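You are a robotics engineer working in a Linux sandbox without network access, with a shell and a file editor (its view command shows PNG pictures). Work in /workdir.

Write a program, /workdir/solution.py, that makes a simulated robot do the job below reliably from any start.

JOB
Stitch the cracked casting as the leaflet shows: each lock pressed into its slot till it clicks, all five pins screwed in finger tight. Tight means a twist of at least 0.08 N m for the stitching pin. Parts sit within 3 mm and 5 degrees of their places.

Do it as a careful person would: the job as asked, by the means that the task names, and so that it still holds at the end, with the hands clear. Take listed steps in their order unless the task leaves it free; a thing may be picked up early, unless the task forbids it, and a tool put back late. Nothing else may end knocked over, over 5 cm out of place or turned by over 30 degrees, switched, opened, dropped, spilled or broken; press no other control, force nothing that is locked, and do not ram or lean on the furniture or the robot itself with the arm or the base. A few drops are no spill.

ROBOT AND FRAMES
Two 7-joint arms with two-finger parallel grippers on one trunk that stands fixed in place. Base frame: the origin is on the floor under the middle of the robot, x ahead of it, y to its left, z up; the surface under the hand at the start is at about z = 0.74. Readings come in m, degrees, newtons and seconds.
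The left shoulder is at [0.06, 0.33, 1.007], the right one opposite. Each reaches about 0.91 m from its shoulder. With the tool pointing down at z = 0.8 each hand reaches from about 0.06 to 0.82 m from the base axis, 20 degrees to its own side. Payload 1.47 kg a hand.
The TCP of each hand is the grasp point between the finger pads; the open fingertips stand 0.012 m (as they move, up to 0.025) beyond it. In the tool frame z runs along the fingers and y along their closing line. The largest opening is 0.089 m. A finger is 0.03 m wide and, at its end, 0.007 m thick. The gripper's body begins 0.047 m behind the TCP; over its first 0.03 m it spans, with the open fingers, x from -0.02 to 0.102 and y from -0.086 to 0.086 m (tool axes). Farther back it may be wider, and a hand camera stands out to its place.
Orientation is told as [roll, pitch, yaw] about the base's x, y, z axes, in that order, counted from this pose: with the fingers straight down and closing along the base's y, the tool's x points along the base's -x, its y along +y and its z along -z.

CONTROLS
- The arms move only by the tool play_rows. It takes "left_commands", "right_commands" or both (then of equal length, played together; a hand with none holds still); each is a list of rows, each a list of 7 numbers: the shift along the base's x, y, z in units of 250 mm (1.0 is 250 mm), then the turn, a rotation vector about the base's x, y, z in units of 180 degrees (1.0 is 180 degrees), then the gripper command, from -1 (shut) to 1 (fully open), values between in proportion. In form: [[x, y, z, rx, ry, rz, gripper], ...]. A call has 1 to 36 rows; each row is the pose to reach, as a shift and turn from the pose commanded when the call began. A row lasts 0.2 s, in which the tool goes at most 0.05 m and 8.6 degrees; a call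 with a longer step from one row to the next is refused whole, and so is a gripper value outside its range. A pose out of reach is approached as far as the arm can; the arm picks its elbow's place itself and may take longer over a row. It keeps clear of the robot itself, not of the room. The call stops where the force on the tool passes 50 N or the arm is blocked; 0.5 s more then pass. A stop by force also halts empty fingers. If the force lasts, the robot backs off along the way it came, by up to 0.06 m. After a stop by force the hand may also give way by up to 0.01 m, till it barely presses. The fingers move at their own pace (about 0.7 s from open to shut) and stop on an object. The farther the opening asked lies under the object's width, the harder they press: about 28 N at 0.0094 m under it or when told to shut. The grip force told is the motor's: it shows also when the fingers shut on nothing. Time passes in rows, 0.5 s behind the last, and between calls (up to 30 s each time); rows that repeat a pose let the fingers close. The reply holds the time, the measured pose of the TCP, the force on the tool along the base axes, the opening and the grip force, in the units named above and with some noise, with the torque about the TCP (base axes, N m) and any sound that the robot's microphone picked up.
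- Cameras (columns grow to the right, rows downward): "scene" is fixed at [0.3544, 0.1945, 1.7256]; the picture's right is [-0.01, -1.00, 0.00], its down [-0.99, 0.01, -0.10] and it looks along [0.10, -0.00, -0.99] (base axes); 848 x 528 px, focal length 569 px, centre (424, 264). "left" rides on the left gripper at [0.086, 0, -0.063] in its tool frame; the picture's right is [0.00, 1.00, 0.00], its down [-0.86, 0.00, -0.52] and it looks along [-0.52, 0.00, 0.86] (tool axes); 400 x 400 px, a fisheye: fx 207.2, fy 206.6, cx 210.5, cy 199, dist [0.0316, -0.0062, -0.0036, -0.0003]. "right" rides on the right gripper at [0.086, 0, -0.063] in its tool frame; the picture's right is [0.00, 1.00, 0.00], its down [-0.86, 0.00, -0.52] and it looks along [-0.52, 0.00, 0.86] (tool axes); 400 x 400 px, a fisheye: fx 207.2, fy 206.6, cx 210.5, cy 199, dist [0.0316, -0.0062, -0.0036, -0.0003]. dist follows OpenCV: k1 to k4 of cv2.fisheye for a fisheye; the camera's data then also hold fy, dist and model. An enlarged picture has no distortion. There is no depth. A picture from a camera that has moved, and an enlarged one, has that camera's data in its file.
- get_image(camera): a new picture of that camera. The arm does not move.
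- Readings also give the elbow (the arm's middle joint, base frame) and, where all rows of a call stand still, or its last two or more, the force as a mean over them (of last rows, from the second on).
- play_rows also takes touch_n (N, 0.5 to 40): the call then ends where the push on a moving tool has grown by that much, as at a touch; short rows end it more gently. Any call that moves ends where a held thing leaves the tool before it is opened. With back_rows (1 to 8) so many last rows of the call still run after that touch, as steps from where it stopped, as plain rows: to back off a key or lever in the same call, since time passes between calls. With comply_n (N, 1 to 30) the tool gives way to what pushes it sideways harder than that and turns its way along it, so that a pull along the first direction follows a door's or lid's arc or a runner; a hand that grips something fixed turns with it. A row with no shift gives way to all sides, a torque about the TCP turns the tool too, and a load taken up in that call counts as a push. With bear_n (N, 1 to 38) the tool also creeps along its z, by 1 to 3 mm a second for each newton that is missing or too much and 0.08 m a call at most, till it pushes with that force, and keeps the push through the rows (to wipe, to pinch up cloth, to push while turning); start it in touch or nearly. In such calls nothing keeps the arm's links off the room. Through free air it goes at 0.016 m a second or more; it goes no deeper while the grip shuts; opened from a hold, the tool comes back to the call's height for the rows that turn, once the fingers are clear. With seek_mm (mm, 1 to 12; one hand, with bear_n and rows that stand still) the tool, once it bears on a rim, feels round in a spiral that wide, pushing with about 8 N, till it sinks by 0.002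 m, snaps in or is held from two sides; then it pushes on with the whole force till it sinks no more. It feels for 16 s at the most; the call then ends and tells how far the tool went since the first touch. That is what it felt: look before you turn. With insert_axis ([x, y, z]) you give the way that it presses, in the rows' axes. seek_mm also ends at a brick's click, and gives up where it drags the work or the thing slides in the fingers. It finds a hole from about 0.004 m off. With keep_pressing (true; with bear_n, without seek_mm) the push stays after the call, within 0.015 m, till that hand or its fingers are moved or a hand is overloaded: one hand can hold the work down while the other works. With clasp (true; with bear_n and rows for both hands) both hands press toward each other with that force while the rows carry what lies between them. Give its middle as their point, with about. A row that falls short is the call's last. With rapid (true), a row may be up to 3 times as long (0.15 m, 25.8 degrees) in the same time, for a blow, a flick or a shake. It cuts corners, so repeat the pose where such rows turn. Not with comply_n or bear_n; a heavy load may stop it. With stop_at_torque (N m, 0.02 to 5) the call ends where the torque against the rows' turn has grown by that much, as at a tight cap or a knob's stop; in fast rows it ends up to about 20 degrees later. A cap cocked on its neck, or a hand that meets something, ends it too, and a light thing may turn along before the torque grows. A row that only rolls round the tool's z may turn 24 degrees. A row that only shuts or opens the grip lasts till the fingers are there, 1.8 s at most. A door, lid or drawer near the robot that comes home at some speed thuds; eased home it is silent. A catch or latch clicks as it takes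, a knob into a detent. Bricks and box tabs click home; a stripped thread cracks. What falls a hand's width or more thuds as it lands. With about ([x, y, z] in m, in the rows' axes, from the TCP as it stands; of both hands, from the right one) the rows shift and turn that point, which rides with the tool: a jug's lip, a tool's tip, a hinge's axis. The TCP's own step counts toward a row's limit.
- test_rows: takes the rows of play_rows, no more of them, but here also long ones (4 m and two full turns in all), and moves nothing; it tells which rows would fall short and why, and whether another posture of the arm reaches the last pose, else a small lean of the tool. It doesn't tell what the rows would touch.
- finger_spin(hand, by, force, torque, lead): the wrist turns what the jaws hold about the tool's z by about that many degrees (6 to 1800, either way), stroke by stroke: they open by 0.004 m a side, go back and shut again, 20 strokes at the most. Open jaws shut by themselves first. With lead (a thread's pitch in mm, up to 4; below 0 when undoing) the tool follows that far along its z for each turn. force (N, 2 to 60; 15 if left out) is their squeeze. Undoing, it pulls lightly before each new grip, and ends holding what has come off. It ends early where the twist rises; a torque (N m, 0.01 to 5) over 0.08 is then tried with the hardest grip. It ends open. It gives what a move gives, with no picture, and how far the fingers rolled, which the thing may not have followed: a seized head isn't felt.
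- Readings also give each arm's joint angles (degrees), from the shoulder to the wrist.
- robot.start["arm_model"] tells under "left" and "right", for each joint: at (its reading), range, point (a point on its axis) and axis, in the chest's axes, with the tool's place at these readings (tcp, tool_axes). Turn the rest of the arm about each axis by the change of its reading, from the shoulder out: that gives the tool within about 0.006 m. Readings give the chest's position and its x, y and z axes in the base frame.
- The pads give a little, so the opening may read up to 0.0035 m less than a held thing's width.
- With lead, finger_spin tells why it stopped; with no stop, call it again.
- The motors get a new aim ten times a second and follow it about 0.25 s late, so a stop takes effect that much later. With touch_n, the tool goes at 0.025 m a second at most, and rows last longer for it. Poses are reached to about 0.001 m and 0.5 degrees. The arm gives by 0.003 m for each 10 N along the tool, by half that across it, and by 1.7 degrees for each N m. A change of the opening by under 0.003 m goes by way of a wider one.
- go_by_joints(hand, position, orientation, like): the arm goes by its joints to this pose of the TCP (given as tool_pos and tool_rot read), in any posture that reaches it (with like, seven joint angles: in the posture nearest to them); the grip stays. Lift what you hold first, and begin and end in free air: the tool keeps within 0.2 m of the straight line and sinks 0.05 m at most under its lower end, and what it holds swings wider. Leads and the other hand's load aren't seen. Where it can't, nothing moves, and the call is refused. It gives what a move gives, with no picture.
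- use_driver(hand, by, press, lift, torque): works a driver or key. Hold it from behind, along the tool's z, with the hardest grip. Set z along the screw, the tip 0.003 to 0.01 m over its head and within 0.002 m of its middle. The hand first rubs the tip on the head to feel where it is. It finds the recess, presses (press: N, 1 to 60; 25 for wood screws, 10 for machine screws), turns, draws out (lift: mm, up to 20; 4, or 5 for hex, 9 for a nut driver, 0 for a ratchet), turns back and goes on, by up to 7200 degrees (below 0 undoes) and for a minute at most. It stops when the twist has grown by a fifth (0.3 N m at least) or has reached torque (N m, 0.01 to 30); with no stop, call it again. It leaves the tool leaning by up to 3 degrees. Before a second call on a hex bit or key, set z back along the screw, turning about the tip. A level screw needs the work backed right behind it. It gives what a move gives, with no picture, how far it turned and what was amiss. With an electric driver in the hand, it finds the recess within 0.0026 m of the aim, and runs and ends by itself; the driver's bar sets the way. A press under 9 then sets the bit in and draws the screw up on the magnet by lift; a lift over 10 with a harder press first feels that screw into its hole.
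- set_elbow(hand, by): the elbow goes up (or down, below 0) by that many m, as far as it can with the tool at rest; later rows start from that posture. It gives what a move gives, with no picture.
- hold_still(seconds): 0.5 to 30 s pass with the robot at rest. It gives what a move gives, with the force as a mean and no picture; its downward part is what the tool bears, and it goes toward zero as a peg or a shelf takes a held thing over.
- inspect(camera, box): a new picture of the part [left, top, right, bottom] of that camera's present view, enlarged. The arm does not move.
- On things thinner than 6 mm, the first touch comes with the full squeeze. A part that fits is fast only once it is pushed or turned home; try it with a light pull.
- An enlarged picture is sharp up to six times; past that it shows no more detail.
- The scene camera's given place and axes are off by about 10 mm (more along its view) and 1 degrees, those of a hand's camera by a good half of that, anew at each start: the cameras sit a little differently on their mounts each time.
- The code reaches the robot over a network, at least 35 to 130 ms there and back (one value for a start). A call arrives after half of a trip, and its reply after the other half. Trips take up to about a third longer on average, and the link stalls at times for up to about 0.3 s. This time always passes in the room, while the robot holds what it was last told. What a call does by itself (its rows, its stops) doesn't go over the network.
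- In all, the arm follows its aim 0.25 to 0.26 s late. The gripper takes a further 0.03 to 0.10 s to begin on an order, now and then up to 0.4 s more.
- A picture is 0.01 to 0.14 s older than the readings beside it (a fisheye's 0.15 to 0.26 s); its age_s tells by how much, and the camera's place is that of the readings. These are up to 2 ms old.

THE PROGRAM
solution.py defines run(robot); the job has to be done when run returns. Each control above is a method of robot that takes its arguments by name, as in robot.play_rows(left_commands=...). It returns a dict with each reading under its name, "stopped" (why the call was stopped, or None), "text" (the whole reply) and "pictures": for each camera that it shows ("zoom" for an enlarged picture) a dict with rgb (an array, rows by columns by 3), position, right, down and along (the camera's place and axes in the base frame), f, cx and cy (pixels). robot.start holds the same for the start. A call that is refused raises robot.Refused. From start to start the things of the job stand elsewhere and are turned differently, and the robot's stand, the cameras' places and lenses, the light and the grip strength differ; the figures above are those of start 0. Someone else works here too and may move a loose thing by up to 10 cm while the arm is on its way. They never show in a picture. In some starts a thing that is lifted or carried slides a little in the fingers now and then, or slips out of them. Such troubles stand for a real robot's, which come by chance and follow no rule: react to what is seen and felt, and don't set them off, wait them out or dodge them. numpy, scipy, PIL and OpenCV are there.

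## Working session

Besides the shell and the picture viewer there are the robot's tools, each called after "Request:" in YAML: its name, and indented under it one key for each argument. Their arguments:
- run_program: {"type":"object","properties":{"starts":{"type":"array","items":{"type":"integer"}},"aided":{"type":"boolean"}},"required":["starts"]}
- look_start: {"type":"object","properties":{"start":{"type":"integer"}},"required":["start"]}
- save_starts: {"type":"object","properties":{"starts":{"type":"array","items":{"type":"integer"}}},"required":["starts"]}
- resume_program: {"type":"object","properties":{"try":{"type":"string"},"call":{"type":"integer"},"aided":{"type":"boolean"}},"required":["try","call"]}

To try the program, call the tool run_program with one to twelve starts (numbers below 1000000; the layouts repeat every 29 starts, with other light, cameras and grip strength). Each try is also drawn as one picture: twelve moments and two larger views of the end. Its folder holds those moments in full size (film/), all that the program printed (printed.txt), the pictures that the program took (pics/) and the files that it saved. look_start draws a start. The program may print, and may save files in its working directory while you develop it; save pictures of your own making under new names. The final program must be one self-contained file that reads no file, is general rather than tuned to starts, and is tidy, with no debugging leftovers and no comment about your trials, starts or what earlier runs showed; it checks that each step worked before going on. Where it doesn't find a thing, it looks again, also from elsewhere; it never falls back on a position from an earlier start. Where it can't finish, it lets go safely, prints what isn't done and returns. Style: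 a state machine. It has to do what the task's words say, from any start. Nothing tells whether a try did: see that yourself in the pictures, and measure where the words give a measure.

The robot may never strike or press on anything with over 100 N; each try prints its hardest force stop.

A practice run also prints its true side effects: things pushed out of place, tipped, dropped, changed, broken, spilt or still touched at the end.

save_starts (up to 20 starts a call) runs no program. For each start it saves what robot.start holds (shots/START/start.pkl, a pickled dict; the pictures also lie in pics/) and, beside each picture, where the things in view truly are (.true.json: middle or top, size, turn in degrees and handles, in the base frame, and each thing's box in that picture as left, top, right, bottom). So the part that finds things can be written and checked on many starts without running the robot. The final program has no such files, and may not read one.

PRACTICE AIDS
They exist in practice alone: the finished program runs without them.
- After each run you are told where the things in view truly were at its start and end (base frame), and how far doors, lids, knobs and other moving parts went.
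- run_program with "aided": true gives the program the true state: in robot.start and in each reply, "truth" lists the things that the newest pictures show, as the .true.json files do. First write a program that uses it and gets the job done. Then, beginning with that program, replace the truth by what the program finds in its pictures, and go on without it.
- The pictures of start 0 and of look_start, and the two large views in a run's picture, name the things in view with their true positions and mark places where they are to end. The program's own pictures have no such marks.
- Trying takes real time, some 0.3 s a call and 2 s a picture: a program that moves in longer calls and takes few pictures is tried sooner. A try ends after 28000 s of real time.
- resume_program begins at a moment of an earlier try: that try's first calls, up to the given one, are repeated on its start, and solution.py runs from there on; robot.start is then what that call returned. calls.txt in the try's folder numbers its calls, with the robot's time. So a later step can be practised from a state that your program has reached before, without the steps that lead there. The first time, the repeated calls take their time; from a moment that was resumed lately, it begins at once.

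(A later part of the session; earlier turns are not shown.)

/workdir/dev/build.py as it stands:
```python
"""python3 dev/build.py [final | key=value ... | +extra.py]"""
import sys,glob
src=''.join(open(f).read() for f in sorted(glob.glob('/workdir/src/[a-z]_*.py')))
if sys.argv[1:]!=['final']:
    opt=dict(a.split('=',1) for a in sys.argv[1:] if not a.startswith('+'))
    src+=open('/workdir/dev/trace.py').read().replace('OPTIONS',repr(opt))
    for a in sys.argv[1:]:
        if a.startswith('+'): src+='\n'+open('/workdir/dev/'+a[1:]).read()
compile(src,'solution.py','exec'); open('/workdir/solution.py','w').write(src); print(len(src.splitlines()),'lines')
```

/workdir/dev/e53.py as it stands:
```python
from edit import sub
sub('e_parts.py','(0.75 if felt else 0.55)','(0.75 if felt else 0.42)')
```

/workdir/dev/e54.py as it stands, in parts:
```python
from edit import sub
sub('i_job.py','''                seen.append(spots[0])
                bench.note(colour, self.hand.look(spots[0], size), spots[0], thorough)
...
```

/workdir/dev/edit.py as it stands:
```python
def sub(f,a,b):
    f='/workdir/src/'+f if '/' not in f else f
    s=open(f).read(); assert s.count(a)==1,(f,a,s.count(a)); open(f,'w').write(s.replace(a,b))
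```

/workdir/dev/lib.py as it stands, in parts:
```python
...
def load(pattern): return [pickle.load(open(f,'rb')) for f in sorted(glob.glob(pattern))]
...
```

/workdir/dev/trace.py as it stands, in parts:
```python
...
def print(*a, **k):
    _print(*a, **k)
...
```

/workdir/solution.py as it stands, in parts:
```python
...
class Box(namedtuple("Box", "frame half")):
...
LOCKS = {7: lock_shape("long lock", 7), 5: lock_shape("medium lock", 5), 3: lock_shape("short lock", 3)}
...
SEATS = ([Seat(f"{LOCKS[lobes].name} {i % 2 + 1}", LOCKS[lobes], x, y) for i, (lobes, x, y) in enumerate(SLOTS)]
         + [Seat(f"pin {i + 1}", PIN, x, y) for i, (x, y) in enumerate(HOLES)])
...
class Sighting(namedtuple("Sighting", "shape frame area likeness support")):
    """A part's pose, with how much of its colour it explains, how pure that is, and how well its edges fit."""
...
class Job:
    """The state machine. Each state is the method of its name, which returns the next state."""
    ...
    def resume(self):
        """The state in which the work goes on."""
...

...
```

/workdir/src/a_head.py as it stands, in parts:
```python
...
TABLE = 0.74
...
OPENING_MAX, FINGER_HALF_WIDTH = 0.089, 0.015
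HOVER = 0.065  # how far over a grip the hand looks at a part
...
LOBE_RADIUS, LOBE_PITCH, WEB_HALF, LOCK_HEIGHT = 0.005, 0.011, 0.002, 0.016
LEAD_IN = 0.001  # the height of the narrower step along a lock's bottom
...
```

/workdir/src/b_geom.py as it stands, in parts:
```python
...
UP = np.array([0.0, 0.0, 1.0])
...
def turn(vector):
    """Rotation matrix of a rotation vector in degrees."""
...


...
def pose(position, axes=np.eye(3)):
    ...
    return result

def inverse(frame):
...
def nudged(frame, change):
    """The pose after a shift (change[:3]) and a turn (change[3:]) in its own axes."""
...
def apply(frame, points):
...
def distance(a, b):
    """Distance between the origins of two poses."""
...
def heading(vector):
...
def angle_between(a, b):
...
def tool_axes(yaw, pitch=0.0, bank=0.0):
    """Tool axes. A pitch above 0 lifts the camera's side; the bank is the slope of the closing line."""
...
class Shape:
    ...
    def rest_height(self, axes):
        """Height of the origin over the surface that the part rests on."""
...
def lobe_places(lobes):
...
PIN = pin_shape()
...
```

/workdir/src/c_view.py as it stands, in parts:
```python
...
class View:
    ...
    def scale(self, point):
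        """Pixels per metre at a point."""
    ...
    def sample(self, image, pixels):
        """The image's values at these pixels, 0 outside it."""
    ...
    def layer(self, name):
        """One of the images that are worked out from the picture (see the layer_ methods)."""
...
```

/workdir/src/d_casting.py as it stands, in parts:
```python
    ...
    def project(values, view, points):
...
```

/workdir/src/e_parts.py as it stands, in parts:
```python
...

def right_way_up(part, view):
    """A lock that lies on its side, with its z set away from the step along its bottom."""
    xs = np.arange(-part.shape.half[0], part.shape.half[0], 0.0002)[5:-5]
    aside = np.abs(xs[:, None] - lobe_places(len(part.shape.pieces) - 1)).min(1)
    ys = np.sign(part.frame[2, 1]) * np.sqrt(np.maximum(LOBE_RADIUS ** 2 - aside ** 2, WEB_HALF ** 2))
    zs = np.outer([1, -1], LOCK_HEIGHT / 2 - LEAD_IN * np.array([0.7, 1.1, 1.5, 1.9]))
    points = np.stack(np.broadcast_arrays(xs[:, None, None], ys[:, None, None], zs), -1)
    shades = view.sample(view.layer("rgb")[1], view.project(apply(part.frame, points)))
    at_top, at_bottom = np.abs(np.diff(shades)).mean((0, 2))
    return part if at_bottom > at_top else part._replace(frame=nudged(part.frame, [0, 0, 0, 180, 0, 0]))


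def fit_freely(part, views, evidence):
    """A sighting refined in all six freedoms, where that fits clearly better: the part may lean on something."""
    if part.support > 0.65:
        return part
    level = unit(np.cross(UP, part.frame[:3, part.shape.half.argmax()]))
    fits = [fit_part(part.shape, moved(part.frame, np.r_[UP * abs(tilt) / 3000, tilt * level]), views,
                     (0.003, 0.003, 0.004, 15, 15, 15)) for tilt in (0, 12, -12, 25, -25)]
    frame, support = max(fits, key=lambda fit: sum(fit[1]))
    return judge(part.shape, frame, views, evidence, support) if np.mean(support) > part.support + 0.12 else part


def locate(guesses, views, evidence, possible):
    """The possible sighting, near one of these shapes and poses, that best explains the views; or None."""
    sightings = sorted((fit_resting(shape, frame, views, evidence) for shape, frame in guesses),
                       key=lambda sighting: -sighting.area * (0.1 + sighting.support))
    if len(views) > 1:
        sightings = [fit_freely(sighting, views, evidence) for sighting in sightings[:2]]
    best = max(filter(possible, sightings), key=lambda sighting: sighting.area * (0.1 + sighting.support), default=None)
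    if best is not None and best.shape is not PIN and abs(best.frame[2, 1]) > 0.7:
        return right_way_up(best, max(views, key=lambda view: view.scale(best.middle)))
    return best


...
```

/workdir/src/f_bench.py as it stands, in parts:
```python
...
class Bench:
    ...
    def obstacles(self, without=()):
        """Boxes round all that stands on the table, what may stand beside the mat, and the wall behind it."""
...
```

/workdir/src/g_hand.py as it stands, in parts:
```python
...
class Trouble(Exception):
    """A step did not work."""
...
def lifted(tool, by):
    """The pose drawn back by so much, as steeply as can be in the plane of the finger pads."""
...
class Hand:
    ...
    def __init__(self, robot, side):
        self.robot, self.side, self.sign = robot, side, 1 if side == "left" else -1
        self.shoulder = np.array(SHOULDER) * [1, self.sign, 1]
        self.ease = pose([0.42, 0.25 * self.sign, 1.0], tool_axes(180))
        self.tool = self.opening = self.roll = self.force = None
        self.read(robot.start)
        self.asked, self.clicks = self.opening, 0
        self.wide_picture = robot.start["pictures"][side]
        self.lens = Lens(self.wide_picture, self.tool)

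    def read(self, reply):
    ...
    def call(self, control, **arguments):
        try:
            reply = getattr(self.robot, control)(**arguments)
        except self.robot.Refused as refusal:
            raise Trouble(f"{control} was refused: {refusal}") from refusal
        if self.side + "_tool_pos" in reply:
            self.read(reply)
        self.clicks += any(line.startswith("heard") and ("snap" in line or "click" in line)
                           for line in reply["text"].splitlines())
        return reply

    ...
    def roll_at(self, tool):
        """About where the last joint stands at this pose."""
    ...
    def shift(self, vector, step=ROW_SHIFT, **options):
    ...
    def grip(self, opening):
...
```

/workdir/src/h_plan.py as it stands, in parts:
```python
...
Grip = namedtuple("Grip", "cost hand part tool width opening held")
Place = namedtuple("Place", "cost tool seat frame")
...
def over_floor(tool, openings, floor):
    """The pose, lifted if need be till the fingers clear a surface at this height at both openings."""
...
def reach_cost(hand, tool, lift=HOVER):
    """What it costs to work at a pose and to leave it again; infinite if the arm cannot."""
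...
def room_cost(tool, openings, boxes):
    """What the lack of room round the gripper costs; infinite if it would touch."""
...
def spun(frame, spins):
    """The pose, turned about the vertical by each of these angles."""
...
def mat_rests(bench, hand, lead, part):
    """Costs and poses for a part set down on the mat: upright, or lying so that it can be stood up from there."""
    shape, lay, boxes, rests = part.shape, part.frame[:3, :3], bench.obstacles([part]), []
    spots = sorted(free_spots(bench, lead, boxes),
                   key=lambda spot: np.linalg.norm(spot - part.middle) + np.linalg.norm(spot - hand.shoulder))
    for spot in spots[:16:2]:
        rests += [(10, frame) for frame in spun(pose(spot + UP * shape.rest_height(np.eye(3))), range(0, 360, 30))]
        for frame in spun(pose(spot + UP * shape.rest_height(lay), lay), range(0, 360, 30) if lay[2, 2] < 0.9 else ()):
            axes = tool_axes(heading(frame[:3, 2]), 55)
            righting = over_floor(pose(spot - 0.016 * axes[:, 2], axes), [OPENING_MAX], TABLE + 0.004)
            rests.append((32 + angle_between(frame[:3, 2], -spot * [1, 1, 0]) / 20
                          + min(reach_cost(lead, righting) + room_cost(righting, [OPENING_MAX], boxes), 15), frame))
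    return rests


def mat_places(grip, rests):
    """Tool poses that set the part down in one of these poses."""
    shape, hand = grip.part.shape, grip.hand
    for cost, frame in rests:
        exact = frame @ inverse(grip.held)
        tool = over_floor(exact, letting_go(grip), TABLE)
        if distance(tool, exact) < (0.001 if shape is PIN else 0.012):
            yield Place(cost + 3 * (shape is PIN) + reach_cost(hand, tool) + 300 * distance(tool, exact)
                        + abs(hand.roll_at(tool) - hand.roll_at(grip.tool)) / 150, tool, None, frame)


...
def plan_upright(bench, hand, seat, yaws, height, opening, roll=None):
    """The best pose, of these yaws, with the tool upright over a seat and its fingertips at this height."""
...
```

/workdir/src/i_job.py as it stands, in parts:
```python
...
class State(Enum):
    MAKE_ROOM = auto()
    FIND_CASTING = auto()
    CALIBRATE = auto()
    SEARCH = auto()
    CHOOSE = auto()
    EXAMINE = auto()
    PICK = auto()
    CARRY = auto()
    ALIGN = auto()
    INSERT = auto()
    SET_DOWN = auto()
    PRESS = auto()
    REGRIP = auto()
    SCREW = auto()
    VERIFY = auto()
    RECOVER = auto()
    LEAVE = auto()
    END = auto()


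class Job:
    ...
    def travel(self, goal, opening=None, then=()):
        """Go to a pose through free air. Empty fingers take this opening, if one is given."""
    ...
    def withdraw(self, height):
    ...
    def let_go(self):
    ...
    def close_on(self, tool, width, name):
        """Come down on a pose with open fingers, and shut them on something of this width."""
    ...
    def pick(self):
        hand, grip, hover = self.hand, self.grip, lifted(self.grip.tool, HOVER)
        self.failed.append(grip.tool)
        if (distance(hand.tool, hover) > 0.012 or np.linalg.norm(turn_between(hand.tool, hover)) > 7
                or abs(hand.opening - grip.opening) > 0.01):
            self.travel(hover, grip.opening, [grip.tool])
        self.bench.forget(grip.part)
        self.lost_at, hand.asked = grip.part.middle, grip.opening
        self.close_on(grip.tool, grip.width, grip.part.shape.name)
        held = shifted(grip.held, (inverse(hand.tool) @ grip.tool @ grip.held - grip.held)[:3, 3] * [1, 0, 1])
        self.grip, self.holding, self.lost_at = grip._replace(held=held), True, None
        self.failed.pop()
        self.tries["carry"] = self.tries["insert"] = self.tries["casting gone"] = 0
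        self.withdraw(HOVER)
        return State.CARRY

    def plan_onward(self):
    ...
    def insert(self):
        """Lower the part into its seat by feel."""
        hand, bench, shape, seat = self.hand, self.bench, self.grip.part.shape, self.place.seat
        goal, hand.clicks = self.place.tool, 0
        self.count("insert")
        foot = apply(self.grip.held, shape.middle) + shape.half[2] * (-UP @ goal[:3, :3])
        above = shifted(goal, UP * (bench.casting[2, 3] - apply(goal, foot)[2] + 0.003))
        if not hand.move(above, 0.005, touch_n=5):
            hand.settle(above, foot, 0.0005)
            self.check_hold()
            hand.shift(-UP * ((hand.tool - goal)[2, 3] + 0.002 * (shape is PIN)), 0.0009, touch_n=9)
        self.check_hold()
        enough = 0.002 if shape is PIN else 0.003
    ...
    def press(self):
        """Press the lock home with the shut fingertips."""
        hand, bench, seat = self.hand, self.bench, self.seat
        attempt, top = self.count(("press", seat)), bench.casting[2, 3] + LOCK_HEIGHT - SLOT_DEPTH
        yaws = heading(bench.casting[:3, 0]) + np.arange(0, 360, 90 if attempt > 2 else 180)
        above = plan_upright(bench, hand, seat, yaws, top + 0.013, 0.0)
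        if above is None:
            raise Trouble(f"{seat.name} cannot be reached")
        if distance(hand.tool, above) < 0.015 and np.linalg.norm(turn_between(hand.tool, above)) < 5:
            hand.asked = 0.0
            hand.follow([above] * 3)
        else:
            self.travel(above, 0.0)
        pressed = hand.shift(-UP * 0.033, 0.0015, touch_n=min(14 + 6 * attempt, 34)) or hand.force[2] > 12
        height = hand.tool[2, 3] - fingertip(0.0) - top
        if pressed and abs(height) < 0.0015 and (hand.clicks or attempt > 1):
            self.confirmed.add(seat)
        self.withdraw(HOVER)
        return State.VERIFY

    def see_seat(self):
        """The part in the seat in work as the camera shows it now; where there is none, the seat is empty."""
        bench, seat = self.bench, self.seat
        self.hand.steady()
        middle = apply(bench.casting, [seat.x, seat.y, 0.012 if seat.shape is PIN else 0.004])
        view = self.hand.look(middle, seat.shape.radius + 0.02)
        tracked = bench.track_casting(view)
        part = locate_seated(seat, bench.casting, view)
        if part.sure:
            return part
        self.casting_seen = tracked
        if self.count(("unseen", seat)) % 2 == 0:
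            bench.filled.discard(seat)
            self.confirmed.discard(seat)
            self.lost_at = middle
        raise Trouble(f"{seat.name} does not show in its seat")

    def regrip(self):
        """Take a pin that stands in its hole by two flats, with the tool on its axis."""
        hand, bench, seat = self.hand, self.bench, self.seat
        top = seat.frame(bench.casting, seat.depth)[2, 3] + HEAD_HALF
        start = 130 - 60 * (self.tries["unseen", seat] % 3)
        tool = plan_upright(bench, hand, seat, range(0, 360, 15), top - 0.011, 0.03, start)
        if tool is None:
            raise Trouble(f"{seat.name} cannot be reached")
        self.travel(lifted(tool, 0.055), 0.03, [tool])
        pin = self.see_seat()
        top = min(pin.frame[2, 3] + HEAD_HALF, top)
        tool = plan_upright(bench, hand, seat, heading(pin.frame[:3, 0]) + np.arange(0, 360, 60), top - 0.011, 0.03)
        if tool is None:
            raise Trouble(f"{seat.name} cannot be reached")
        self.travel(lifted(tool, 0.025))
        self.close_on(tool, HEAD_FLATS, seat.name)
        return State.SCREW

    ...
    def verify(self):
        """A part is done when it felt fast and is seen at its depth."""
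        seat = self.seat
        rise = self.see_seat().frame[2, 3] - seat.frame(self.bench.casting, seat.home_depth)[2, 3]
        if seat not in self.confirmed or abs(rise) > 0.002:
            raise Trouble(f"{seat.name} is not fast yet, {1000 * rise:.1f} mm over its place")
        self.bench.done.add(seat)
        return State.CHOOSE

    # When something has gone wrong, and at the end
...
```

```bash
cd /workdir/dev; cat > e55.py <<'EOF'
from edit import sub
s=open('/workdir/src/e_parts.py').read()
a=s.index('def right_way_up'); b=s.index('def fit_freely')
s=s[:a]+'''def overturned(frame):
    return nudged(frame, [0, 0, 0, 180, 0, 0])


def step_on_top(shape, frame, view):
    """Whether a standing lock shows the step along its bottom: a dark line just inside the rim of its upper face."""
    red, size = np.float32(view.picture["rgb"][..., 0]), 2 * round(0.0007 * view.scale(frame[:3, 3])) + 1
    lines = cv2.morphologyEx(red, cv2.MORPH_BLACKHAT, cv2.getStructuringElement(cv2.MORPH_ELLIPSE, (size, size)))
    points, outward = np.hsplit(shape.top_rim, 2)
    pixels = view.project(apply(frame, points - np.arange(0.0004, 0.0015, 0.0001)[:, None, None] * outward))
    darkest = view.sample(lines * view.layer("clear"), pixels).max(0)
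    return np.percentile(darkest, 80) > 0.14 * np.median(view.sample(red, pixels))


def step_at_top_end(shape, frame, view):
    """Whether a lock that lies on its side shows that step at the end to which its z points."""
    xs = np.arange(-shape.half[0], shape.half[0], 0.0002)[5:-5]
    aside = np.abs(xs[:, None] - lobe_places(len(shape.pieces) - 1)).min(1)
    ys = np.sign(frame[2, 1]) * np.sqrt(np.maximum(LOBE_RADIUS ** 2 - aside ** 2, WEB_HALF ** 2))
    zs = np.outer([1, -1], LOCK_HEIGHT / 2 - LEAD_IN * np.array([0.7, 1.1, 1.5, 1.9]))
    points = np.stack(np.broadcast_arrays(xs[:, None, None], ys[:, None, None], zs), -1)
    shades = view.sample(view.layer("rgb")[1], view.project(apply(frame, points)))
    at_top, at_bottom = np.abs(np.diff(shades)).mean((0, 2))
    return at_top > at_bottom


def right_way_up(lock, view):
    """The sighting of a lock, with its z set away from the step along its bottom."""
    frame = overturned(lock.frame) if lock.frame[2, 2] < -0.7 else lock.frame
    wrong = (step_on_top if frame[2, 2] > 0.7 else step_at_top_end)(lock.shape, frame, view)
    return lock._replace(frame=overturned(frame) if wrong else frame)


'''+s[b:]
open('/workdir/src/e_parts.py','w').write(s)
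sub('e_parts.py','''    if best is not None and best.shape is not PIN and abs(best.frame[2, 1]) > 0.7:
        return right_way_up(best, max(views, key=lambda view: view.scale(best.middle)))
    return best
''','''    if best is None or best.shape is PIN:
        return best
    return right_way_up(best, max(views, key=lambda view: view.scale(best.middle)))
''')
sub('h_plan.py','''    """Costs and poses for a part set down on the mat: upright, or lying so that it can be stood up from there."""
    shape, lay, boxes, rests = part.shape, part.frame[:3, :3], bench.obstacles([part]), []
''','''    """Costs and poses for a part set down on the mat: upright, or so that it can be tipped by a quarter from there."""
    shape, lay, boxes, rests = part.shape, part.frame[:3, :3], bench.obstacles([part]), []
    lays = [] if lay[2, 2] > 0.9 else [(32, lay, 2)]  # each with its cost and its axis that is to come up next
    if lay[2, 2] < -0.9:
        lays = [(32, turn([90, 0, 0]), 2), (32, turn([-90, 0, 0]), 2), (60, lay, 1)]
''')
sub('h_plan.py','''        for frame in spun(pose(spot + UP * shape.rest_height(lay), lay), range(0, 360, 30) if lay[2, 2] < 0.9 else ()):
            axes = tool_axes(heading(frame[:3, 2]), 55)
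            righting = over_floor(pose(spot - 0.016 * axes[:, 2], axes), [OPENING_MAX], TABLE + 0.004)
            rests.append((32 + angle_between(frame[:3, 2], -spot * [1, 1, 0]) / 20
                          + min(reach_cost(lead, righting) + room_cost(righting, [OPENING_MAX], boxes), 15), frame))
    return rests
''','''        for cost, lay, axis in lays:
            for frame in spun(pose(spot + UP * shape.rest_height(lay), lay), range(0, 360, 30)):
                axes = tool_axes(heading(frame[:3, axis]), 55)
                tipping = over_floor(pose(spot - 0.016 * axes[:, 2], axes), [OPENING_MAX], TABLE + 0.004)
                effort = min(reach_cost(lead, tipping) + room_cost(tipping, [OPENING_MAX], boxes), 15)
                rests.append((cost + effort + angle_between(frame[:3, axis], -spot * [1, 1, 0]) / 20, frame))
    return rests
''')
sub('h_plan.py','''            yield Place(cost + 3 * (shape is PIN) + reach_cost(hand, tool) + 300 * distance(tool, exact)
                        + abs(hand.roll_at(tool) - hand.roll_at(grip.tool)) / 150, tool, None, frame)
''','''            way = 2 * distance(tool, grip.tool) + abs(hand.roll_at(tool) - hand.roll_at(grip.tool)) / 150
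            cost += 3 * (shape is PIN) + reach_cost(hand, tool) + 300 * distance(tool, exact) + way
            yield Place(cost, tool, None, frame)
''')
sub('i_job.py','''    PRESS = auto()
''','''    PRESS = auto()
    PULL = auto()
''')
sub('i_job.py','''        goal, hand.clicks = self.place.tool, 0
''','''        goal = self.place.tool
''')
sub('i_job.py','''        if pressed and abs(height) < 0.0015 and (hand.clicks or attempt > 1):
            self.confirmed.add(seat)
        self.withdraw(HOVER)
        return State.VERIFY
''','''        down = pressed and abs(height) < 0.0015
        if down and hand.clicked:
            self.confirmed.add(seat)
        self.withdraw(HOVER)
        return State.PULL if attempt % 2 == 0 and seat not in self.confirmed else State.VERIFY

    def pull(self):
        """Try a lock that does not click with a light pull. If it comes out, it may have been upside down."""
        hand, bench, seat = self.hand, self.bench, self.seat
        lock, opening = right_way_up(*self.see_seat()), 0.02
        yaws = heading(bench.casting[:3, 0]) + np.array([0, 180])
        tool = plan_upright(bench, hand, seat, yaws, bench.casting[2, 3] + 0.002, opening)
        if tool is None:
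            raise Trouble(f"{seat.name} cannot be reached")
        self.travel(lifted(tool, 0.025), opening)
        self.close_on(tool, 2 * LOBE_RADIUS, seat.name)
        self.grip = Grip(0, hand, lock, tool, 2 * LOBE_RADIUS, opening, inverse(hand.tool) @ lock.frame)
        if hand.shift(UP * 0.012, 0.001, touch_n=7) or hand.opening < LOBE_RADIUS:
            self.confirmed.add(seat)
            self.let_go()
            self.withdraw(HOVER)
            return State.VERIFY
        bench.filled.remove(seat)
        self.take_up()
        return State.CARRY
''')
sub('i_job.py','''        self.grip, self.holding, self.lost_at = grip._replace(held=held), True, None
        self.failed.pop()
        self.tries["carry"] = self.tries["insert"] = self.tries["casting gone"] = 0
        self.withdraw(HOVER)
        return State.CARRY
''','''        self.grip = grip._replace(held=held)
        self.failed.pop()
        self.take_up()
        return State.CARRY

    def take_up(self):
        self.holding, self.lost_at, self.hand.clicked = True, None, False
        self.tries["carry"] = self.tries["insert"] = self.tries["casting gone"] = 0
        self.withdraw(HOVER)
''')
sub('i_job.py','''        """The part in the seat in work as the camera shows it now; where there is none, the seat is empty."""''','''        """The part in the seat in work, and the view that shows it; where there is none, the seat is empty."""''')
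sub('i_job.py','''        if part.sure:
            return part
        self.casting_seen''','''        if part.sure:
            return part, view
        self.casting_seen''')
sub('i_job.py','pin = self.see_seat()','pin, _ = self.see_seat()')
sub('i_job.py','''        seat = self.seat
        rise = self.see_seat().frame[2, 3] -''','''        seat, (part, _) = self.seat, self.see_seat()
        rise = part.frame[2, 3] -''')
sub('i_job.py','''        self.bench.done.add(seat)
''','''        self.bench.done.add(seat)
        self.hand.clicked = False
''')
sub('g_hand.py','self.asked, self.clicks = self.opening, 0','self.asked, self.clicked = self.opening, False')
sub('g_hand.py','''        self.clicks += any(line.startswith("heard") and ("snap" in line or "click" in line)
                           for line in reply["text"].splitlines())''','''        self.clicked |= any(line.startswith("heard") and ("snap" in line or "click" in line)
                            for line in reply["text"].splitlines())''')
EOF
python3 e55.py; cat t18.py; cat x1.py | head -30
```

```text
"""plans for toppled parts"""
from t12 import *
rng=np.random.default_rng(int(sys.argv[1]))
for trial in range(int(sys.argv[2])):
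    s=int(rng.integers(29)); B,H=scene(s); shape=[LOCKS[7],LOCKS[5],LOCKS[3],PIN,PIN][trial%5 if len(sys.argv)<4 else 3]
    order=[LOCKS[7],LOCKS[5],LOCKS[3],PIN]; before=order[:order.index(shape)]
    B.filled={q for q in SEATS if q.shape in before}; B.done=set(B.filled); B.loose=[p for p in B.loose if p.shape not in before]
    B.forget([p for p in B.loose if p.shape is shape][0])
    while True:
        xy=B.casting[:2,3]+[rng.uniform(-.1,.1),rng.uniform(-.3,.35)]; axes=turn([0,0,rng.uniform(0,360)])@turn([90,0,0])
        on=B.platforms()[0].spans(np.r_[xy,0],-0.02)
        level=TABLE if not on else 0.766
        f=pose([*xy,level+shape.rest_height(axes)],axes)
        if gap(apply(f,shape.skin)+UP*0.002,B.obstacles())>0.0015: break
    part=Sighting(shape,f,1,1,1); B.loose.append(part); out=[]; t0=time.time(); seats=[q for q in SEATS if q.shape is shape]
    for step in range(5):
        best=None
        for h in H:
            extra=0 if h is H[0] else 6
            g=plan_grip(B,h,part,seats,mat_rests(B,h,H[0],part),[],(best.cost if best else math.inf)-extra)
            if g: best=g._replace(cost=g.cost+extra)
        if not best: out.append('FAIL'); break
        pl=plan_place(B,best,seats,mat_rests(B,best.hand,H[0],part)); B.forget(part)
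        pp=math.degrees(math.atan2(pl.tool[2,0],-pl.tool[2,2]))
        out.append(desc(best)+'>p%.0f'%pp+(('mat' if pl.frame[2,2]>0.9 else 'LAY') if pl.seat is None else 'seat')+':%.0f'%best.cost)
        if pl.seat: break
        part=part._replace(frame=pl.frame); B.loose.append(part)
    print(s,shape.name,xy.round(2),'on casting' if on else '','top to %.0f'%heading(f[:3,2]),' '.join(out),'%.0fs'%(time.time()-t0),flush=True)
def run(robot):
    job=Job(robot); job.make_room(); h=job.hand; home=list(robot.start['left_joint angles'])
    def J(tag):
        r=h.call('hold_still',seconds=0.5); print(tag,'t',r['t'],r['left_tool_pos'],r['left_tool_rot'],'J',r['left_joint angles'],'elbow',r['left_elbow'],'roll_at %.0f'%h.roll_at(h.tool))
    def go(p,yaw,pitch,tag):
        g=pose(p,tool_axes(yaw,pitch))
        try: job.travel(g)
        except Trouble as e: print(tag,e)
        J(tag)
    def gj(p,yaw,pitch,tag):
        g=pose(p,tool_axes(yaw,pitch)); like=[-10,0,0,100,0,80,h.roll_at(pose(p,tool_axes(yaw)))]
        try:
            r=h.call('go_by_joints',hand='left',position=list(p),orientation=[0,pitch,yaw],like=like); print(tag,[l for l in r['text'].split('\n') if not l.startswith(('left_','right_','chest'))])
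        except Trouble as e: print(tag,e)
        J(tag)
    for k in range(3):
        go([0.49,-0.1,0.93],-90,10,'over')
        go([0.48,-0.027,0.83],170,55,'pitched')
        go([0.48,0.048,0.93],90,10,'back')
        gj([[0.48,0.048,0.93],[0.42,0.2,1.0],[0.40,0.33,1.05]][k],[90,180,180][k],0,'joints')
    go([0.5,0.33,0.84],-135,55,'p2')
    go([0.515,0.25,0.93],-90,10,'back')
    gj([0.42,0.25,1.0],180,0,'joints')
    go([0.77,-0.1,0.85],168,45,'far')
    go([0.571,0.136,0.86],180,45,'seat')
    go([0.55,0.145,0.99],-90,10,'find')
    gj([0.42,0.25,1.0],180,0,'joints')
    gj([0.42,0.1,0.98],170,55,'joints pitched')
    go([0.48,-0.027,0.83],170,55,'pitched')
    gj([0.42,0.25,1.0],180,0,'joints')
```

```bash
cd /workdir/dev; sed -e 's/@turn(\[90,0,0\])/@turn([180,0,0])/' -e 's/trial%5 if len(sys.argv)<4 else 3/trial%3/' -e "s/else 'LAY')/else 'LAY' if pl.frame[2,2]>-0.9 else 'UPS')/" t18.py > t28.py; (python3 t28.py 1 6 > /tmp/o1 2>&1 &) ; python3 t28.py 2 6; sleep 20; cat /tmp/o1
cat > x2.py <<'EOF'
def run(robot):
    import pickle, glob
    d=pickle.load(open(glob.glob('/workdir/runs/%s/b%s*.pkl'%(_OPT['run'],_OPT['b']))[0],'rb')) if 0 else _BENCH
    job=Job(robot); b=job.bench; shapes={s.name:s for s in (PIN,*LOCKS.values())}
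    b.casting,b.leaflet=d['casting'],d['leaflet']; b.mat=Box(*d['mat']); b.rack=d['rack'] and Box(*d['rack'])
    b.loose=[Sighting(shapes[n],f,1,1,1) for n,f in d['loose']]; b.filled={SEATS[i] for i in d['filled']}; b.done={SEATS[i] for i in d['done']}
    for h,l in zip(job.hands,d['lenses']): h.lens.__dict__.update(l)
    job.casting_seen=True; job.tries['search']=1; job.hand=job.hands[d['hand']=='right']
    job.make_room=lambda: job.resume()
    job.run()
EOF
cat > mkx.py <<'EOF'
"""python3 dev/mkx.py run bench : appends the saved bench to solution.py"""
import sys,glob,base64
raw=open(sorted(glob.glob('/workdir/runs/%s/b%s*.pkl'%(sys.argv[1],sys.argv[2])))[0],'rb').read()
open('/workdir/solution.py','a').write('\nimport base64\n_BENCH=_pk.loads(base64.b64decode(%r))\n'%base64.b64encode(raw))
EOF
cd ..; ls runs/016_start16/b02*; sed -n '218,221p;241,244p' runs/016_start16/calls.txt | cut -c1-150
```

```text
24 long lock [0.54 0.35]  top to -57 LEp-35>p55LAY:49 LEp55o>p-35mat:25 L>p0seat:3 85s
7 medium lock [0.55 0.34]  top to -22 LEp55ot>p-35LAY:50 LEp55o>p-35mat:26 L>p0seat:3 74s
25 short lock [0.62 0.12] on casting top to -23 LEp55b-10o>p-35LAY:54 LEp55o>p-35mat:26 L>p0seat:3 118s
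1 long lock [0.6  0.25] on casting top to -129 LEp55o>p-35LAY:49 LEp55o>p-35mat:26 L>p0seat:3 65s
25 medium lock [0.55 0.47]  top to 80 LEp-35>p55LAY:48 LEp55o>p-35mat:27 L>p0seat:3 75s
22 short lock [0.47 0.39]  top to 155 LEp55o>p-35LAY:48 LEp55o>p-35mat:26 L>p0seat:3 91s
13 long lock [0.49 0.15] on casting top to -152 LEp55o>p-35LAY:48 LEp55o>p-35mat:26 L>p0seat:4 103s
14 medium lock [0.58 0.26]  top to 11 LEp55o>p-35LAY:48 LEp55o>p-35mat:26 L>p0seat:3 81s
14 short lock [0.73 0.4 ]  top to 171 LEp55o>p-35LAY:48 LEp55o>p-35mat:26 L>p0seat:3 89s
14 long lock [0.66 0.27]  top to 131 L>p0UPS:62 LEp55o>p-35LAY:48 LEp55o>p-35mat:26 L>p0seat:3 125s
22 medium lock [0.46 0.35]  top to 156 LEp55o>p-35LAY:48 LEp55o>p-35mat:26 Lo>p0seat:4 89s
runs/016_start16/b0209_recover.pkl
runs/016_start16/b0209_search.pkl
runs/016_start16/b0219_choose.pkl
runs/016_start16/b0242_choose.pkl
runs/016_start16/b0242_recover.pkl
runs/016_start16/b0248_choose.pkl
218 329.2 s get_image
219 329.4 s inspect
220 330.4 s test_rows
221 333.4 s play_rows
241 363.0 s hold_still
242 363.0 s inspect
243 363.5 s test_rows
244 364.4 s play_rows
```

```bash
cd /workdir; python3 - <<'EOF'
s=open('dev/x2.py').read()
s=s.replace("    import pickle, glob\n","    r=robot.hold_still(seconds=0.5); r['pictures']={k:robot.get_image(camera=k)['pictures'][k] for k in ('left','right')}; robot.start.update(r)\n").replace("d=pickle.load(open(glob.glob('/workdir/runs/%s/b%s*.pkl'%(_OPT['run'],_OPT['b']))[0],'rb')) if 0 else _BENCH","d=_BENCH")
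open('dev/x2.py','w').write(s)
EOF
python3 dev/build.py 'stop=len(b.done)>=6' +x2.py; python3 dev/mkx.py 016_start16 0242_choose
```

```text
2087 lines
```

Request:
resume_program:
  try: "016_start16"
  call: 242
  aided: true

```text
start 16: the program ran to its end; ended at 2335 s after 1603 calls; force stops 1, the hardest at 50 N; side effects: none; picture: runs/017_start16/film.png
truly, at the start (base frame, m): medium stitching lock middle [0.499, 0.342, 0.748], turned -128.0 degrees; long stitching lock middle [0.684, 0.123, 0.748], turned -10.0 degrees; long stitching lock middle [0.656, 0.337, 0.748], turned 86.0 degrees; medium stitching lock middle [0.641, 0.392, 0.748], turned -78.0 degrees; short stitching lock middle [0.771, 0.502, 0.748], turned 75.0 degrees; short stitching lock middle [0.405, 0.515, 0.748], turned 154.0 degrees; stitching pin middle [0.608, 0.003, 0.759], turned 90.0 degrees; stitching pin middle [0.447, -0.108, 0.759], turned -21.0 degrees; stitching pin middle [0.418, -0.017, 0.759], turned 25.0 degrees; stitching pin middle [0.728, -0.12, 0.759], turned -43.0 degrees; stitching pin middle [0.394, 0.08, 0.759], turned -26.0 degrees; pin rack middle [0.592, -0.065, 0.749], turned -90.0 degrees; brass wire wheel middle [0.427, -0.247, 0.747], turned -56.0 degrees; brass wire wheel middle [0.532, -0.247, 0.747], turned -39.0 degrees; cracked casting middle [0.582, 0.17, 0.753], turned -90.0 degrees; red nylon wheel middle [0.427, -0.341, 0.747], turned -22.0 degrees
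truly, at the end (base frame, m): medium stitching lock middle [0.592, 0.145, 0.774], turned -91.0 degrees; long stitching lock middle [0.573, 0.194, 0.774], turned -91.0 degrees; long stitching lock middle [0.579, 0.233, 0.765], turned 90.0 degrees; medium stitching lock middle [0.641, 0.395, 0.748], turned -78.0 degrees; short stitching lock middle [0.771, 0.502, 0.748], turned 75.0 degrees; short stitching lock middle [0.406, 0.515, 0.748], turned 154.0 degrees; stitching pin middle [0.608, 0.003, 0.759], turned 90.0 degrees; stitching pin middle [0.447, -0.108, 0.759], turned -21.0 degrees; stitching pin middle [0.418, -0.017, 0.759], turned 25.0 degrees; stitching pin middle [0.728, -0.12, 0.759], turned -43.0 degrees; stitching pin middle [0.394, 0.08, 0.759], turned -26.0 degrees; steel wire wheel middle [0.427, -0.435, 0.747], turned -73.0 degrees; brush head gearbox middle [0.5, -0.585, 0.81], turned -90.0 degrees; red nylon wheel middle [0.427, -0.341, 0.747], turned -22.0 degrees; red nylon wheel middle [0.532, -0.435, 0.747], turned -5.0 degrees; spacer collar middle [0.397, -0.72, 0.747], turned -90.0 degrees
left camera's views of the casting do not agree
CALIBRATE: the left camera's views of the casting do not agree
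CALIBRATE: the left camera's views of the casting do not agree
CALIBRATE: the left camera's views of the casting do not agree
CALIBRATE: the left camera's views of the casting do not agree
CALIBRATE: the left camera's views of the casting do not agree
CALIBRATE: the left camera's views of the casting do not agree
CALIBRATE: the left camera's views of the casting do not agree
CALIBRATE: the left camera's views of the casting do not agree
CALIBRATE: the left camera's views of the casting do not agree
CALIBRATE: the left camera's views of the casting do not agree
CALIBRATE: the left camera's views of the casting do not agree
CALIBRATE: the left camera's views of the casting do not agree
CALIBRATE: the left camera's views of the casting do not agree
CALIBRATE: the left camera's views of the casting do not agree
CALIBRATE: the left camera's views of the casting do not agree
CALIBRATE: the left camera's views of the casting do not agree
CALIBRATE: the left camera's views of the casting do not agree
CALIBRATE: the left camera's views of the casting do not agree
CALIBRATE: the left camera's views of the casting do not agree
CALIBRATE: the left camera's views of the casting do not agree
CALIBRATE: the left camera's views of the casting do not agree
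CALIBRATE: the left camera's views of the casting do not agree
CALIBRATE: the left camera's views of the casting do not agree
CALIBRATE: the left camera's views of the casting do not agree
CALIBRATE: the left camera's views of the casting do not agree
CALIBRATE: the left camera's views of the casting do not agree
CALIBRATE: the left camera's views of the casting do not agree
CALIBRATE: the left camera's views of the casting do not agree
CALIBRATE: the left camera's views of the casting do not agree
CALIBRATE: the left camera's views of the casting do not agree
CALIBRATE: the left camera's views of the casting do not agree
CALIBRATE: the left camera's views of the casting do not agree
CALIBRATE: the left camera's views of the casting do not agree
CALIBRATE: the left camera's views of the casting do not agree
CALIBRATE: the left camera's views of the casting do not agree
CALIBRATE: the left camera's views of the casting do not agree
CALIBRATE: the left camera's views of the casting do not agree
CALIBRATE: the left camera's views of the casting do not agree
Not done: short lock 1, pin 1, pin 2, pin 3, pin 4, pin 5
```

```bash
cd /workdir; cat > dev/x3.py <<'EOF'
_rwu=right_way_up; _FLAG=[None]
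def right_way_up(lock,view):
    r=_rwu(lock,view)
    return r._replace(frame=overturned(r.frame)) if lock.shape is _FLAG[0] else r
_pull=Job.pull
def _xpull(self):
    _FLAG[0]=None; return _pull(self)
Job.pull=_xpull
def run(robot):
    global _K
    y=robot.start['truth'][0]['centre'][0] if robot.start.get('truth') else 0
    _K=int(round(y*1000))%3; _FLAG[0]=LOCKS[(7,5,3)[_K]]; print('flip',_FLAG[0].name)
    Job(robot).run()
EOF
python3 dev/build.py 'stop=len(b.done)>=2*_K+2' +x3.py
```

```text
2090 lines
```

Request:
run_program:
  starts: [15,18,19,22]
  aided: true

```text
start 15: the program ran to its end; ended at 3811 s after 2280 calls; force stops 1, the hardest at 50 N; side effects: none; picture: runs/018_start15/film.png
truly, at the start (base frame, m): medium stitching lock middle [0.426, 0.126, 0.748], turned -26.0 degrees; long stitching lock middle [0.784, 0.445, 0.748], turned 92.0 degrees; long stitching lock middle [0.486, 0.344, 0.748], turned -178.0 degrees; medium stitching lock middle [0.545, 0.478, 0.748], turned 79.0 degrees; short stitching lock middle [0.565, 0.331, 0.748], turned 115.0 degrees; short stitching lock middle [0.699, 0.207, 0.748], turned 112.0 degrees; stitching pin middle [0.692, 0.152, 0.759], turned 73.0 degrees; stitching pin middle [0.463, -0.027, 0.759], turned 50.0 degrees; stitching pin middle [0.475, 0.112, 0.759], turned -42.0 degrees; stitching pin middle [0.689, 0.098, 0.759], turned 158.0 degrees; stitching pin middle [0.405, 0.016, 0.759], turned -85.0 degrees; pin rack middle [0.592, -0.065, 0.749], turned -90.0 degrees; brass wire wheel middle [0.427, -0.247, 0.747], turned -56.0 degrees; brass wire wheel middle [0.532, -0.247, 0.747], turned -39.0 degrees; cracked casting middle [0.582, 0.17, 0.753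], turned -90.0 degrees; red nylon wheel middle [0.427, -0.341, 0.747], turned -22.0 degrees
truly, at the end (base frame, m): medium stitching lock middle [0.426, 0.126, 0.748], turned -26.0 degrees; long stitching lock middle [0.437, 0.46, 0.748], turned 60.0 degrees; long stitching lock middle [0.437, 0.281, 0.748], turned 30.0 degrees; medium stitching lock middle [0.545, 0.478, 0.748], turned 79.0 degrees; short stitching lock middle [0.565, 0.331, 0.748], turned 115.0 degrees; short stitching lock middle [0.699, 0.207, 0.748], turned 112.0 degrees; stitching pin middle [0.692, 0.152, 0.759], turned 73.0 degrees; stitching pin middle [0.463, -0.027, 0.759], turned 50.0 degrees; stitching pin middle [0.475, 0.112, 0.759], turned -42.0 degrees; stitching pin middle [0.689, 0.098, 0.759], turned 158.0 degrees; stitching pin middle [0.405, 0.016, 0.759], turned -85.0 degrees; steel wire wheel middle [0.427, -0.435, 0.747], turned -73.0 degrees; brush head gearbox middle [0.5, -0.585, 0.81], turned -90.0 degrees; red nylon wheel middle [0.427, -0.341, 0.747], turned -22.0 degrees; red nylon wheel middle [0.532, -0.435, 0.747], turned -5.0 degrees; spacer collar middle [0.397, -0.72, 0.747], turned -90.0 degrees
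flip long lock
EXAMINE: the long lock is not where it was
SEARCH: the left hand cannot rise
SEARCH: the left hand cannot rise
SEARCH: the left hand cannot rise
SEARCH: the left hand cannot rise
SEARCH: the left hand cannot rise
SEARCH: the left hand cannot rise
EXAMINE: the long lock is not where it was
VERIFY: long lock 1 is not fast yet, -1.4 mm over its place
VERIFY: long lock 2 is not fast yet, -1.0 mm over its place
VERIFY: long lock 2 is not fast yet, -0.7 mm over its place
VERIFY: long lock 2 is not fast yet, -0.6 mm over its place
VERIFY: long lock 2 is not fast yet, -1.3 mm over its place
VERIFY: long lock 2 is not fast yet, -1.4 mm over its place
VERIFY: long lock 2 is not fast yet, -1.5 mm over its place
Not done: long lock 1, long lock 2, medium lock 1, medium lock 2, short lock 1, short lock 2, pin 1, pin 2, pin 3, pin 4, pin 5

start 18: the program ran to its end; ended at 2817 s after 959 calls; force stops 0; side effects: none; picture: runs/018_start18/film.png
truly, at the start (base frame, m): medium stitching lock middle [0.606, 0.363, 0.748], turned 8.0 degrees; long stitching lock middle [0.494, 0.349, 0.748], turned -90.0 degrees; long stitching lock middle [0.45, 0.465, 0.748], turned -120.0 degrees; medium stitching lock middle [0.551, 0.435, 0.748], turned -20.0 degrees; short stitching lock middle [0.627, 0.494, 0.748], turned 100.0 degrees; short stitching lock middle [0.675, 0.288, 0.748], turned -1.0 degrees; stitching pin middle [0.388, 0.109, 0.759], turned -107.0 degrees; stitching pin middle [0.39, 0.143, 0.759], turned 134.0 degrees; stitching pin middle [0.713, 0.089, 0.759], turned 137.0 degrees; stitching pin middle [0.426, 0.02, 0.759], turned -122.0 degrees; stitching pin middle [0.605, 0.007, 0.759], turned -102.0 degrees; pin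 rack middle [0.592, -0.065, 0.749], turned -90.0 degrees; cracked casting middle [0.582, 0.17, 0.753], turned -90.0 degrees; wooden caddy middle [0.367, 0.775, 0.762], turned -90.0 degrees; brass wire wheel middle [0.427, -0.247, 0.747], turned -56.0 degrees; brass wire wheel middle [0.532, -0.247, 0.747], turned -39.0 degrees
truly, at the end (base frame, m): medium stitching lock middle [0.606, 0.363, 0.748], turned 8.0 degrees; long stitching lock middle [0.436, 0.225, 0.748], turned -119.0 degrees; long stitching lock middle [0.466, 0.372, 0.748], turned 144.0 degrees; medium stitching lock middle [0.551, 0.435, 0.748], turned -20.0 degrees; short stitching lock middle [0.627, 0.494, 0.748], turned 100.0 degrees; short stitching lock middle [0.675, 0.288, 0.748], turned -1.0 degrees; stitching pin middle [0.388, 0.109, 0.759], turned -107.0 degrees; stitching pin middle [0.39, 0.143, 0.759], turned 134.0 degrees; stitching pin middle [0.713, 0.089, 0.759], turned 137.0 degrees; stitching pin middle [0.426, 0.02, 0.759], turned -122.0 degrees; stitching pin middle [0.605, 0.007, 0.759], turned -102.0 degrees; steel wire wheel middle [0.427, -0.435, 0.747], turned -73.0 degrees; brush head gearbox middle [0.5, -0.585, 0.81], turned -90.0 degrees; red nylon wheel middle [0.427, -0.341, 0.747], turned -22.0 degrees; red nylon wheel middle [0.532, -0.435, 0.747], turned -5.0 degrees; spacer collar middle [0.397, -0.72, 0.747], turned -90.0 degrees
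flip long lock
PICK: the long lock has slipped out
CARRY: the long lock has slipped out
Not done: long lock 1, long lock 2, medium lock 1, medium lock 2, short lock 1, short lock 2, pin 1, pin 2, pin 3, pin 4, pin 5

start 19: the program ran to its end; ended at 2897 s after 1114 calls; force stops 0; side effects: none; picture: runs/018_start19/film.png
truly, at the start (base frame, m): medium stitching lock middle [0.477, 0.432, 0.748], turned 87.0 degrees; long stitching lock middle [0.552, 0.553, 0.748], turned -127.0 degrees; long stitching lock middle [0.416, 0.329, 0.748], turned -157.0 degrees; medium stitching lock middle [0.755, 0.566, 0.748], turned -169.0 degrees; short stitching lock middle [0.589, 0.425, 0.748], turned 14.0 degrees; short stitching lock middle [0.536, 0.427, 0.748], turned -19.0 degrees; stitching pin middle [0.658, 0.267, 0.759], turned -10.0 degrees; stitching pin middle [0.718, -0.059, 0.759], turned 20.0 degrees; stitching pin middle [0.391, 0.1, 0.759], turned 88.0 degrees; stitching pin middle [0.656, 0.096, 0.759], turned 66.0 degrees; stitching pin middle [0.539, -0.081, 0.759], turned -39.0 degrees; pin rack middle [0.542, -0.015, 0.749], turned -90.0 degrees; cracked casting middle [0.532, 0.22, 0.753], turned -90.0 degrees; brass wire wheel middle [0.482, -0.197, 0.747], turned -39.0 degrees; brass wire wheel middle [0.377, -0.197, 0.747], turned -56.0 degrees; leaflet middle [0.786, 0.22, 0.873], turned -90.0 degrees
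truly, at the end (base frame, m): medium stitching lock middle [0.477, 0.432, 0.748], turned 87.0 degrees; long stitching lock middle [0.53, 0.241, 0.765], turned 90.0 degrees; long stitching lock middle [0.528, 0.283, 0.765], turned 90.0 degrees; medium stitching lock middle [0.755, 0.566, 0.748], turned -169.0 degrees; short stitching lock middle [0.589, 0.425, 0.748], turned 14.0 degrees; short stitching lock middle [0.536, 0.427, 0.748], turned -19.0 degrees; stitching pin middle [0.658, 0.267, 0.759], turned -10.0 degrees; stitching pin middle [0.718, -0.059, 0.759], turned 20.0 degrees; stitching pin middle [0.391, 0.1, 0.759], turned 88.0 degrees; stitching pin middle [0.656, 0.096, 0.759], turned 66.0 degrees; stitching pin middle [0.539, -0.081, 0.759], turned -39.0 degrees; brush head gearbox middle [0.45, -0.535, 0.81], turned -90.0 degrees; steel wire wheel middle [0.377, -0.385, 0.747], turned -73.0 degrees; spacer collar middle [0.347, -0.67, 0.747], turned -90.0 degrees; spacer collar middle [0.412, -0.67, 0.747], turned -21.0 degrees; red nylon wheel middle [0.482, -0.385, 0.747], turned -5.0 degrees
flip long lock
PICK: the fingers shut to 0 mm, not on the long lock
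EXAMINE: the long lock is not where it was
VERIFY: long lock 2 is not fast yet, -0.7 mm over its place
EXAMINE: the medium lock here is not to be taken now
Not done: medium lock 1, medium lock 2, short lock 1, short lock 2, pin 1, pin 2, pin 3, pin 4, pin 5

start 22: the program ran to its end; ended at 805 s after 389 calls; force stops 0; side effects: none; picture: runs/018_start22/film.png
truly, at the start (base frame, m): medium stitching lock middle [0.389, 0.078, 0.748], turned -89.0 degrees; long stitching lock middle [0.503, 0.303, 0.748], turned 75.0 degrees; long stitching lock middle [0.392, 0.382, 0.748], turned 83.0 degrees; medium stitching lock middle [0.352, 0.197, 0.748], turned 66.0 degrees; short stitching lock middle [0.6, 0.274, 0.748], turned -94.0 degrees; short stitching lock middle [0.72, 0.384, 0.748], turned -104.0 degrees; stitching pin middle [0.398, -0.134, 0.759], turned -140.0 degrees; stitching pin middle [0.632, 0.013, 0.759], turned -88.0 degrees; stitching pin middle [0.394, -0.181, 0.759], turned -67.0 degrees; stitching pin middle [0.65, 0.104, 0.759], turned -143.0 degrees; stitching pin middle [0.424, 0.024, 0.759], turned -84.0 degrees; pin rack middle [0.542, -0.115, 0.749], turned -90.0 degrees; brass wire wheel middle [0.482, -0.297, 0.747], turned -39.0 degrees; cracked casting middle [0.532, 0.12, 0.753], turned -90.0 degrees; brass wire wheel middle [0.377, -0.297, 0.747], turned -56.0 degrees; steel wire wheel middle [0.482, -0.391, 0.747], turned -90.0 degrees
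truly, at the end (base frame, m): medium stitching lock middle [0.543, 0.099, 0.765], turned -90.0 degrees; long stitching lock middle [0.528, 0.183, 0.765], turned 90.0 degrees; long stitching lock middle [0.53, 0.141, 0.765], turned 90.0 degrees; medium stitching lock middle [0.521, 0.225, 0.765], turned 90.0 degrees; short stitching lock middle [0.536, 0.015, 0.765], turned -90.0 degrees; short stitching lock middle [0.538, 0.057, 0.765], turned -90.0 degrees; stitching pin middle [0.398, -0.134, 0.759], turned -140.0 degrees; stitching pin middle [0.632, 0.013, 0.759], turned -88.0 degrees; stitching pin middle [0.394, -0.181, 0.759], turned -67.0 degrees; stitching pin middle [0.65, 0.104, 0.759], turned -143.0 degrees; stitching pin middle [0.424, 0.024, 0.759], turned -84.0 degrees; steel wire wheel middle [0.377, -0.485, 0.747], turned -73.0 degrees; red nylon wheel middle [0.377, -0.391, 0.747], turned -22.0 degrees; red nylon wheel middle [0.482, -0.485, 0.747], turned -5.0 degrees; brush head gearbox middle [0.45, -0.635, 0.81], turned -90.0 degrees; steel wire wheel middle [0.482, -0.391, 0.747], turned -90.0 degrees
flip short lock
VERIFY: short lock 1 is not fast yet, -1.5 mm over its place
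Not done: pin 1, pin 2, pin 3, pin 4, pin 5
```

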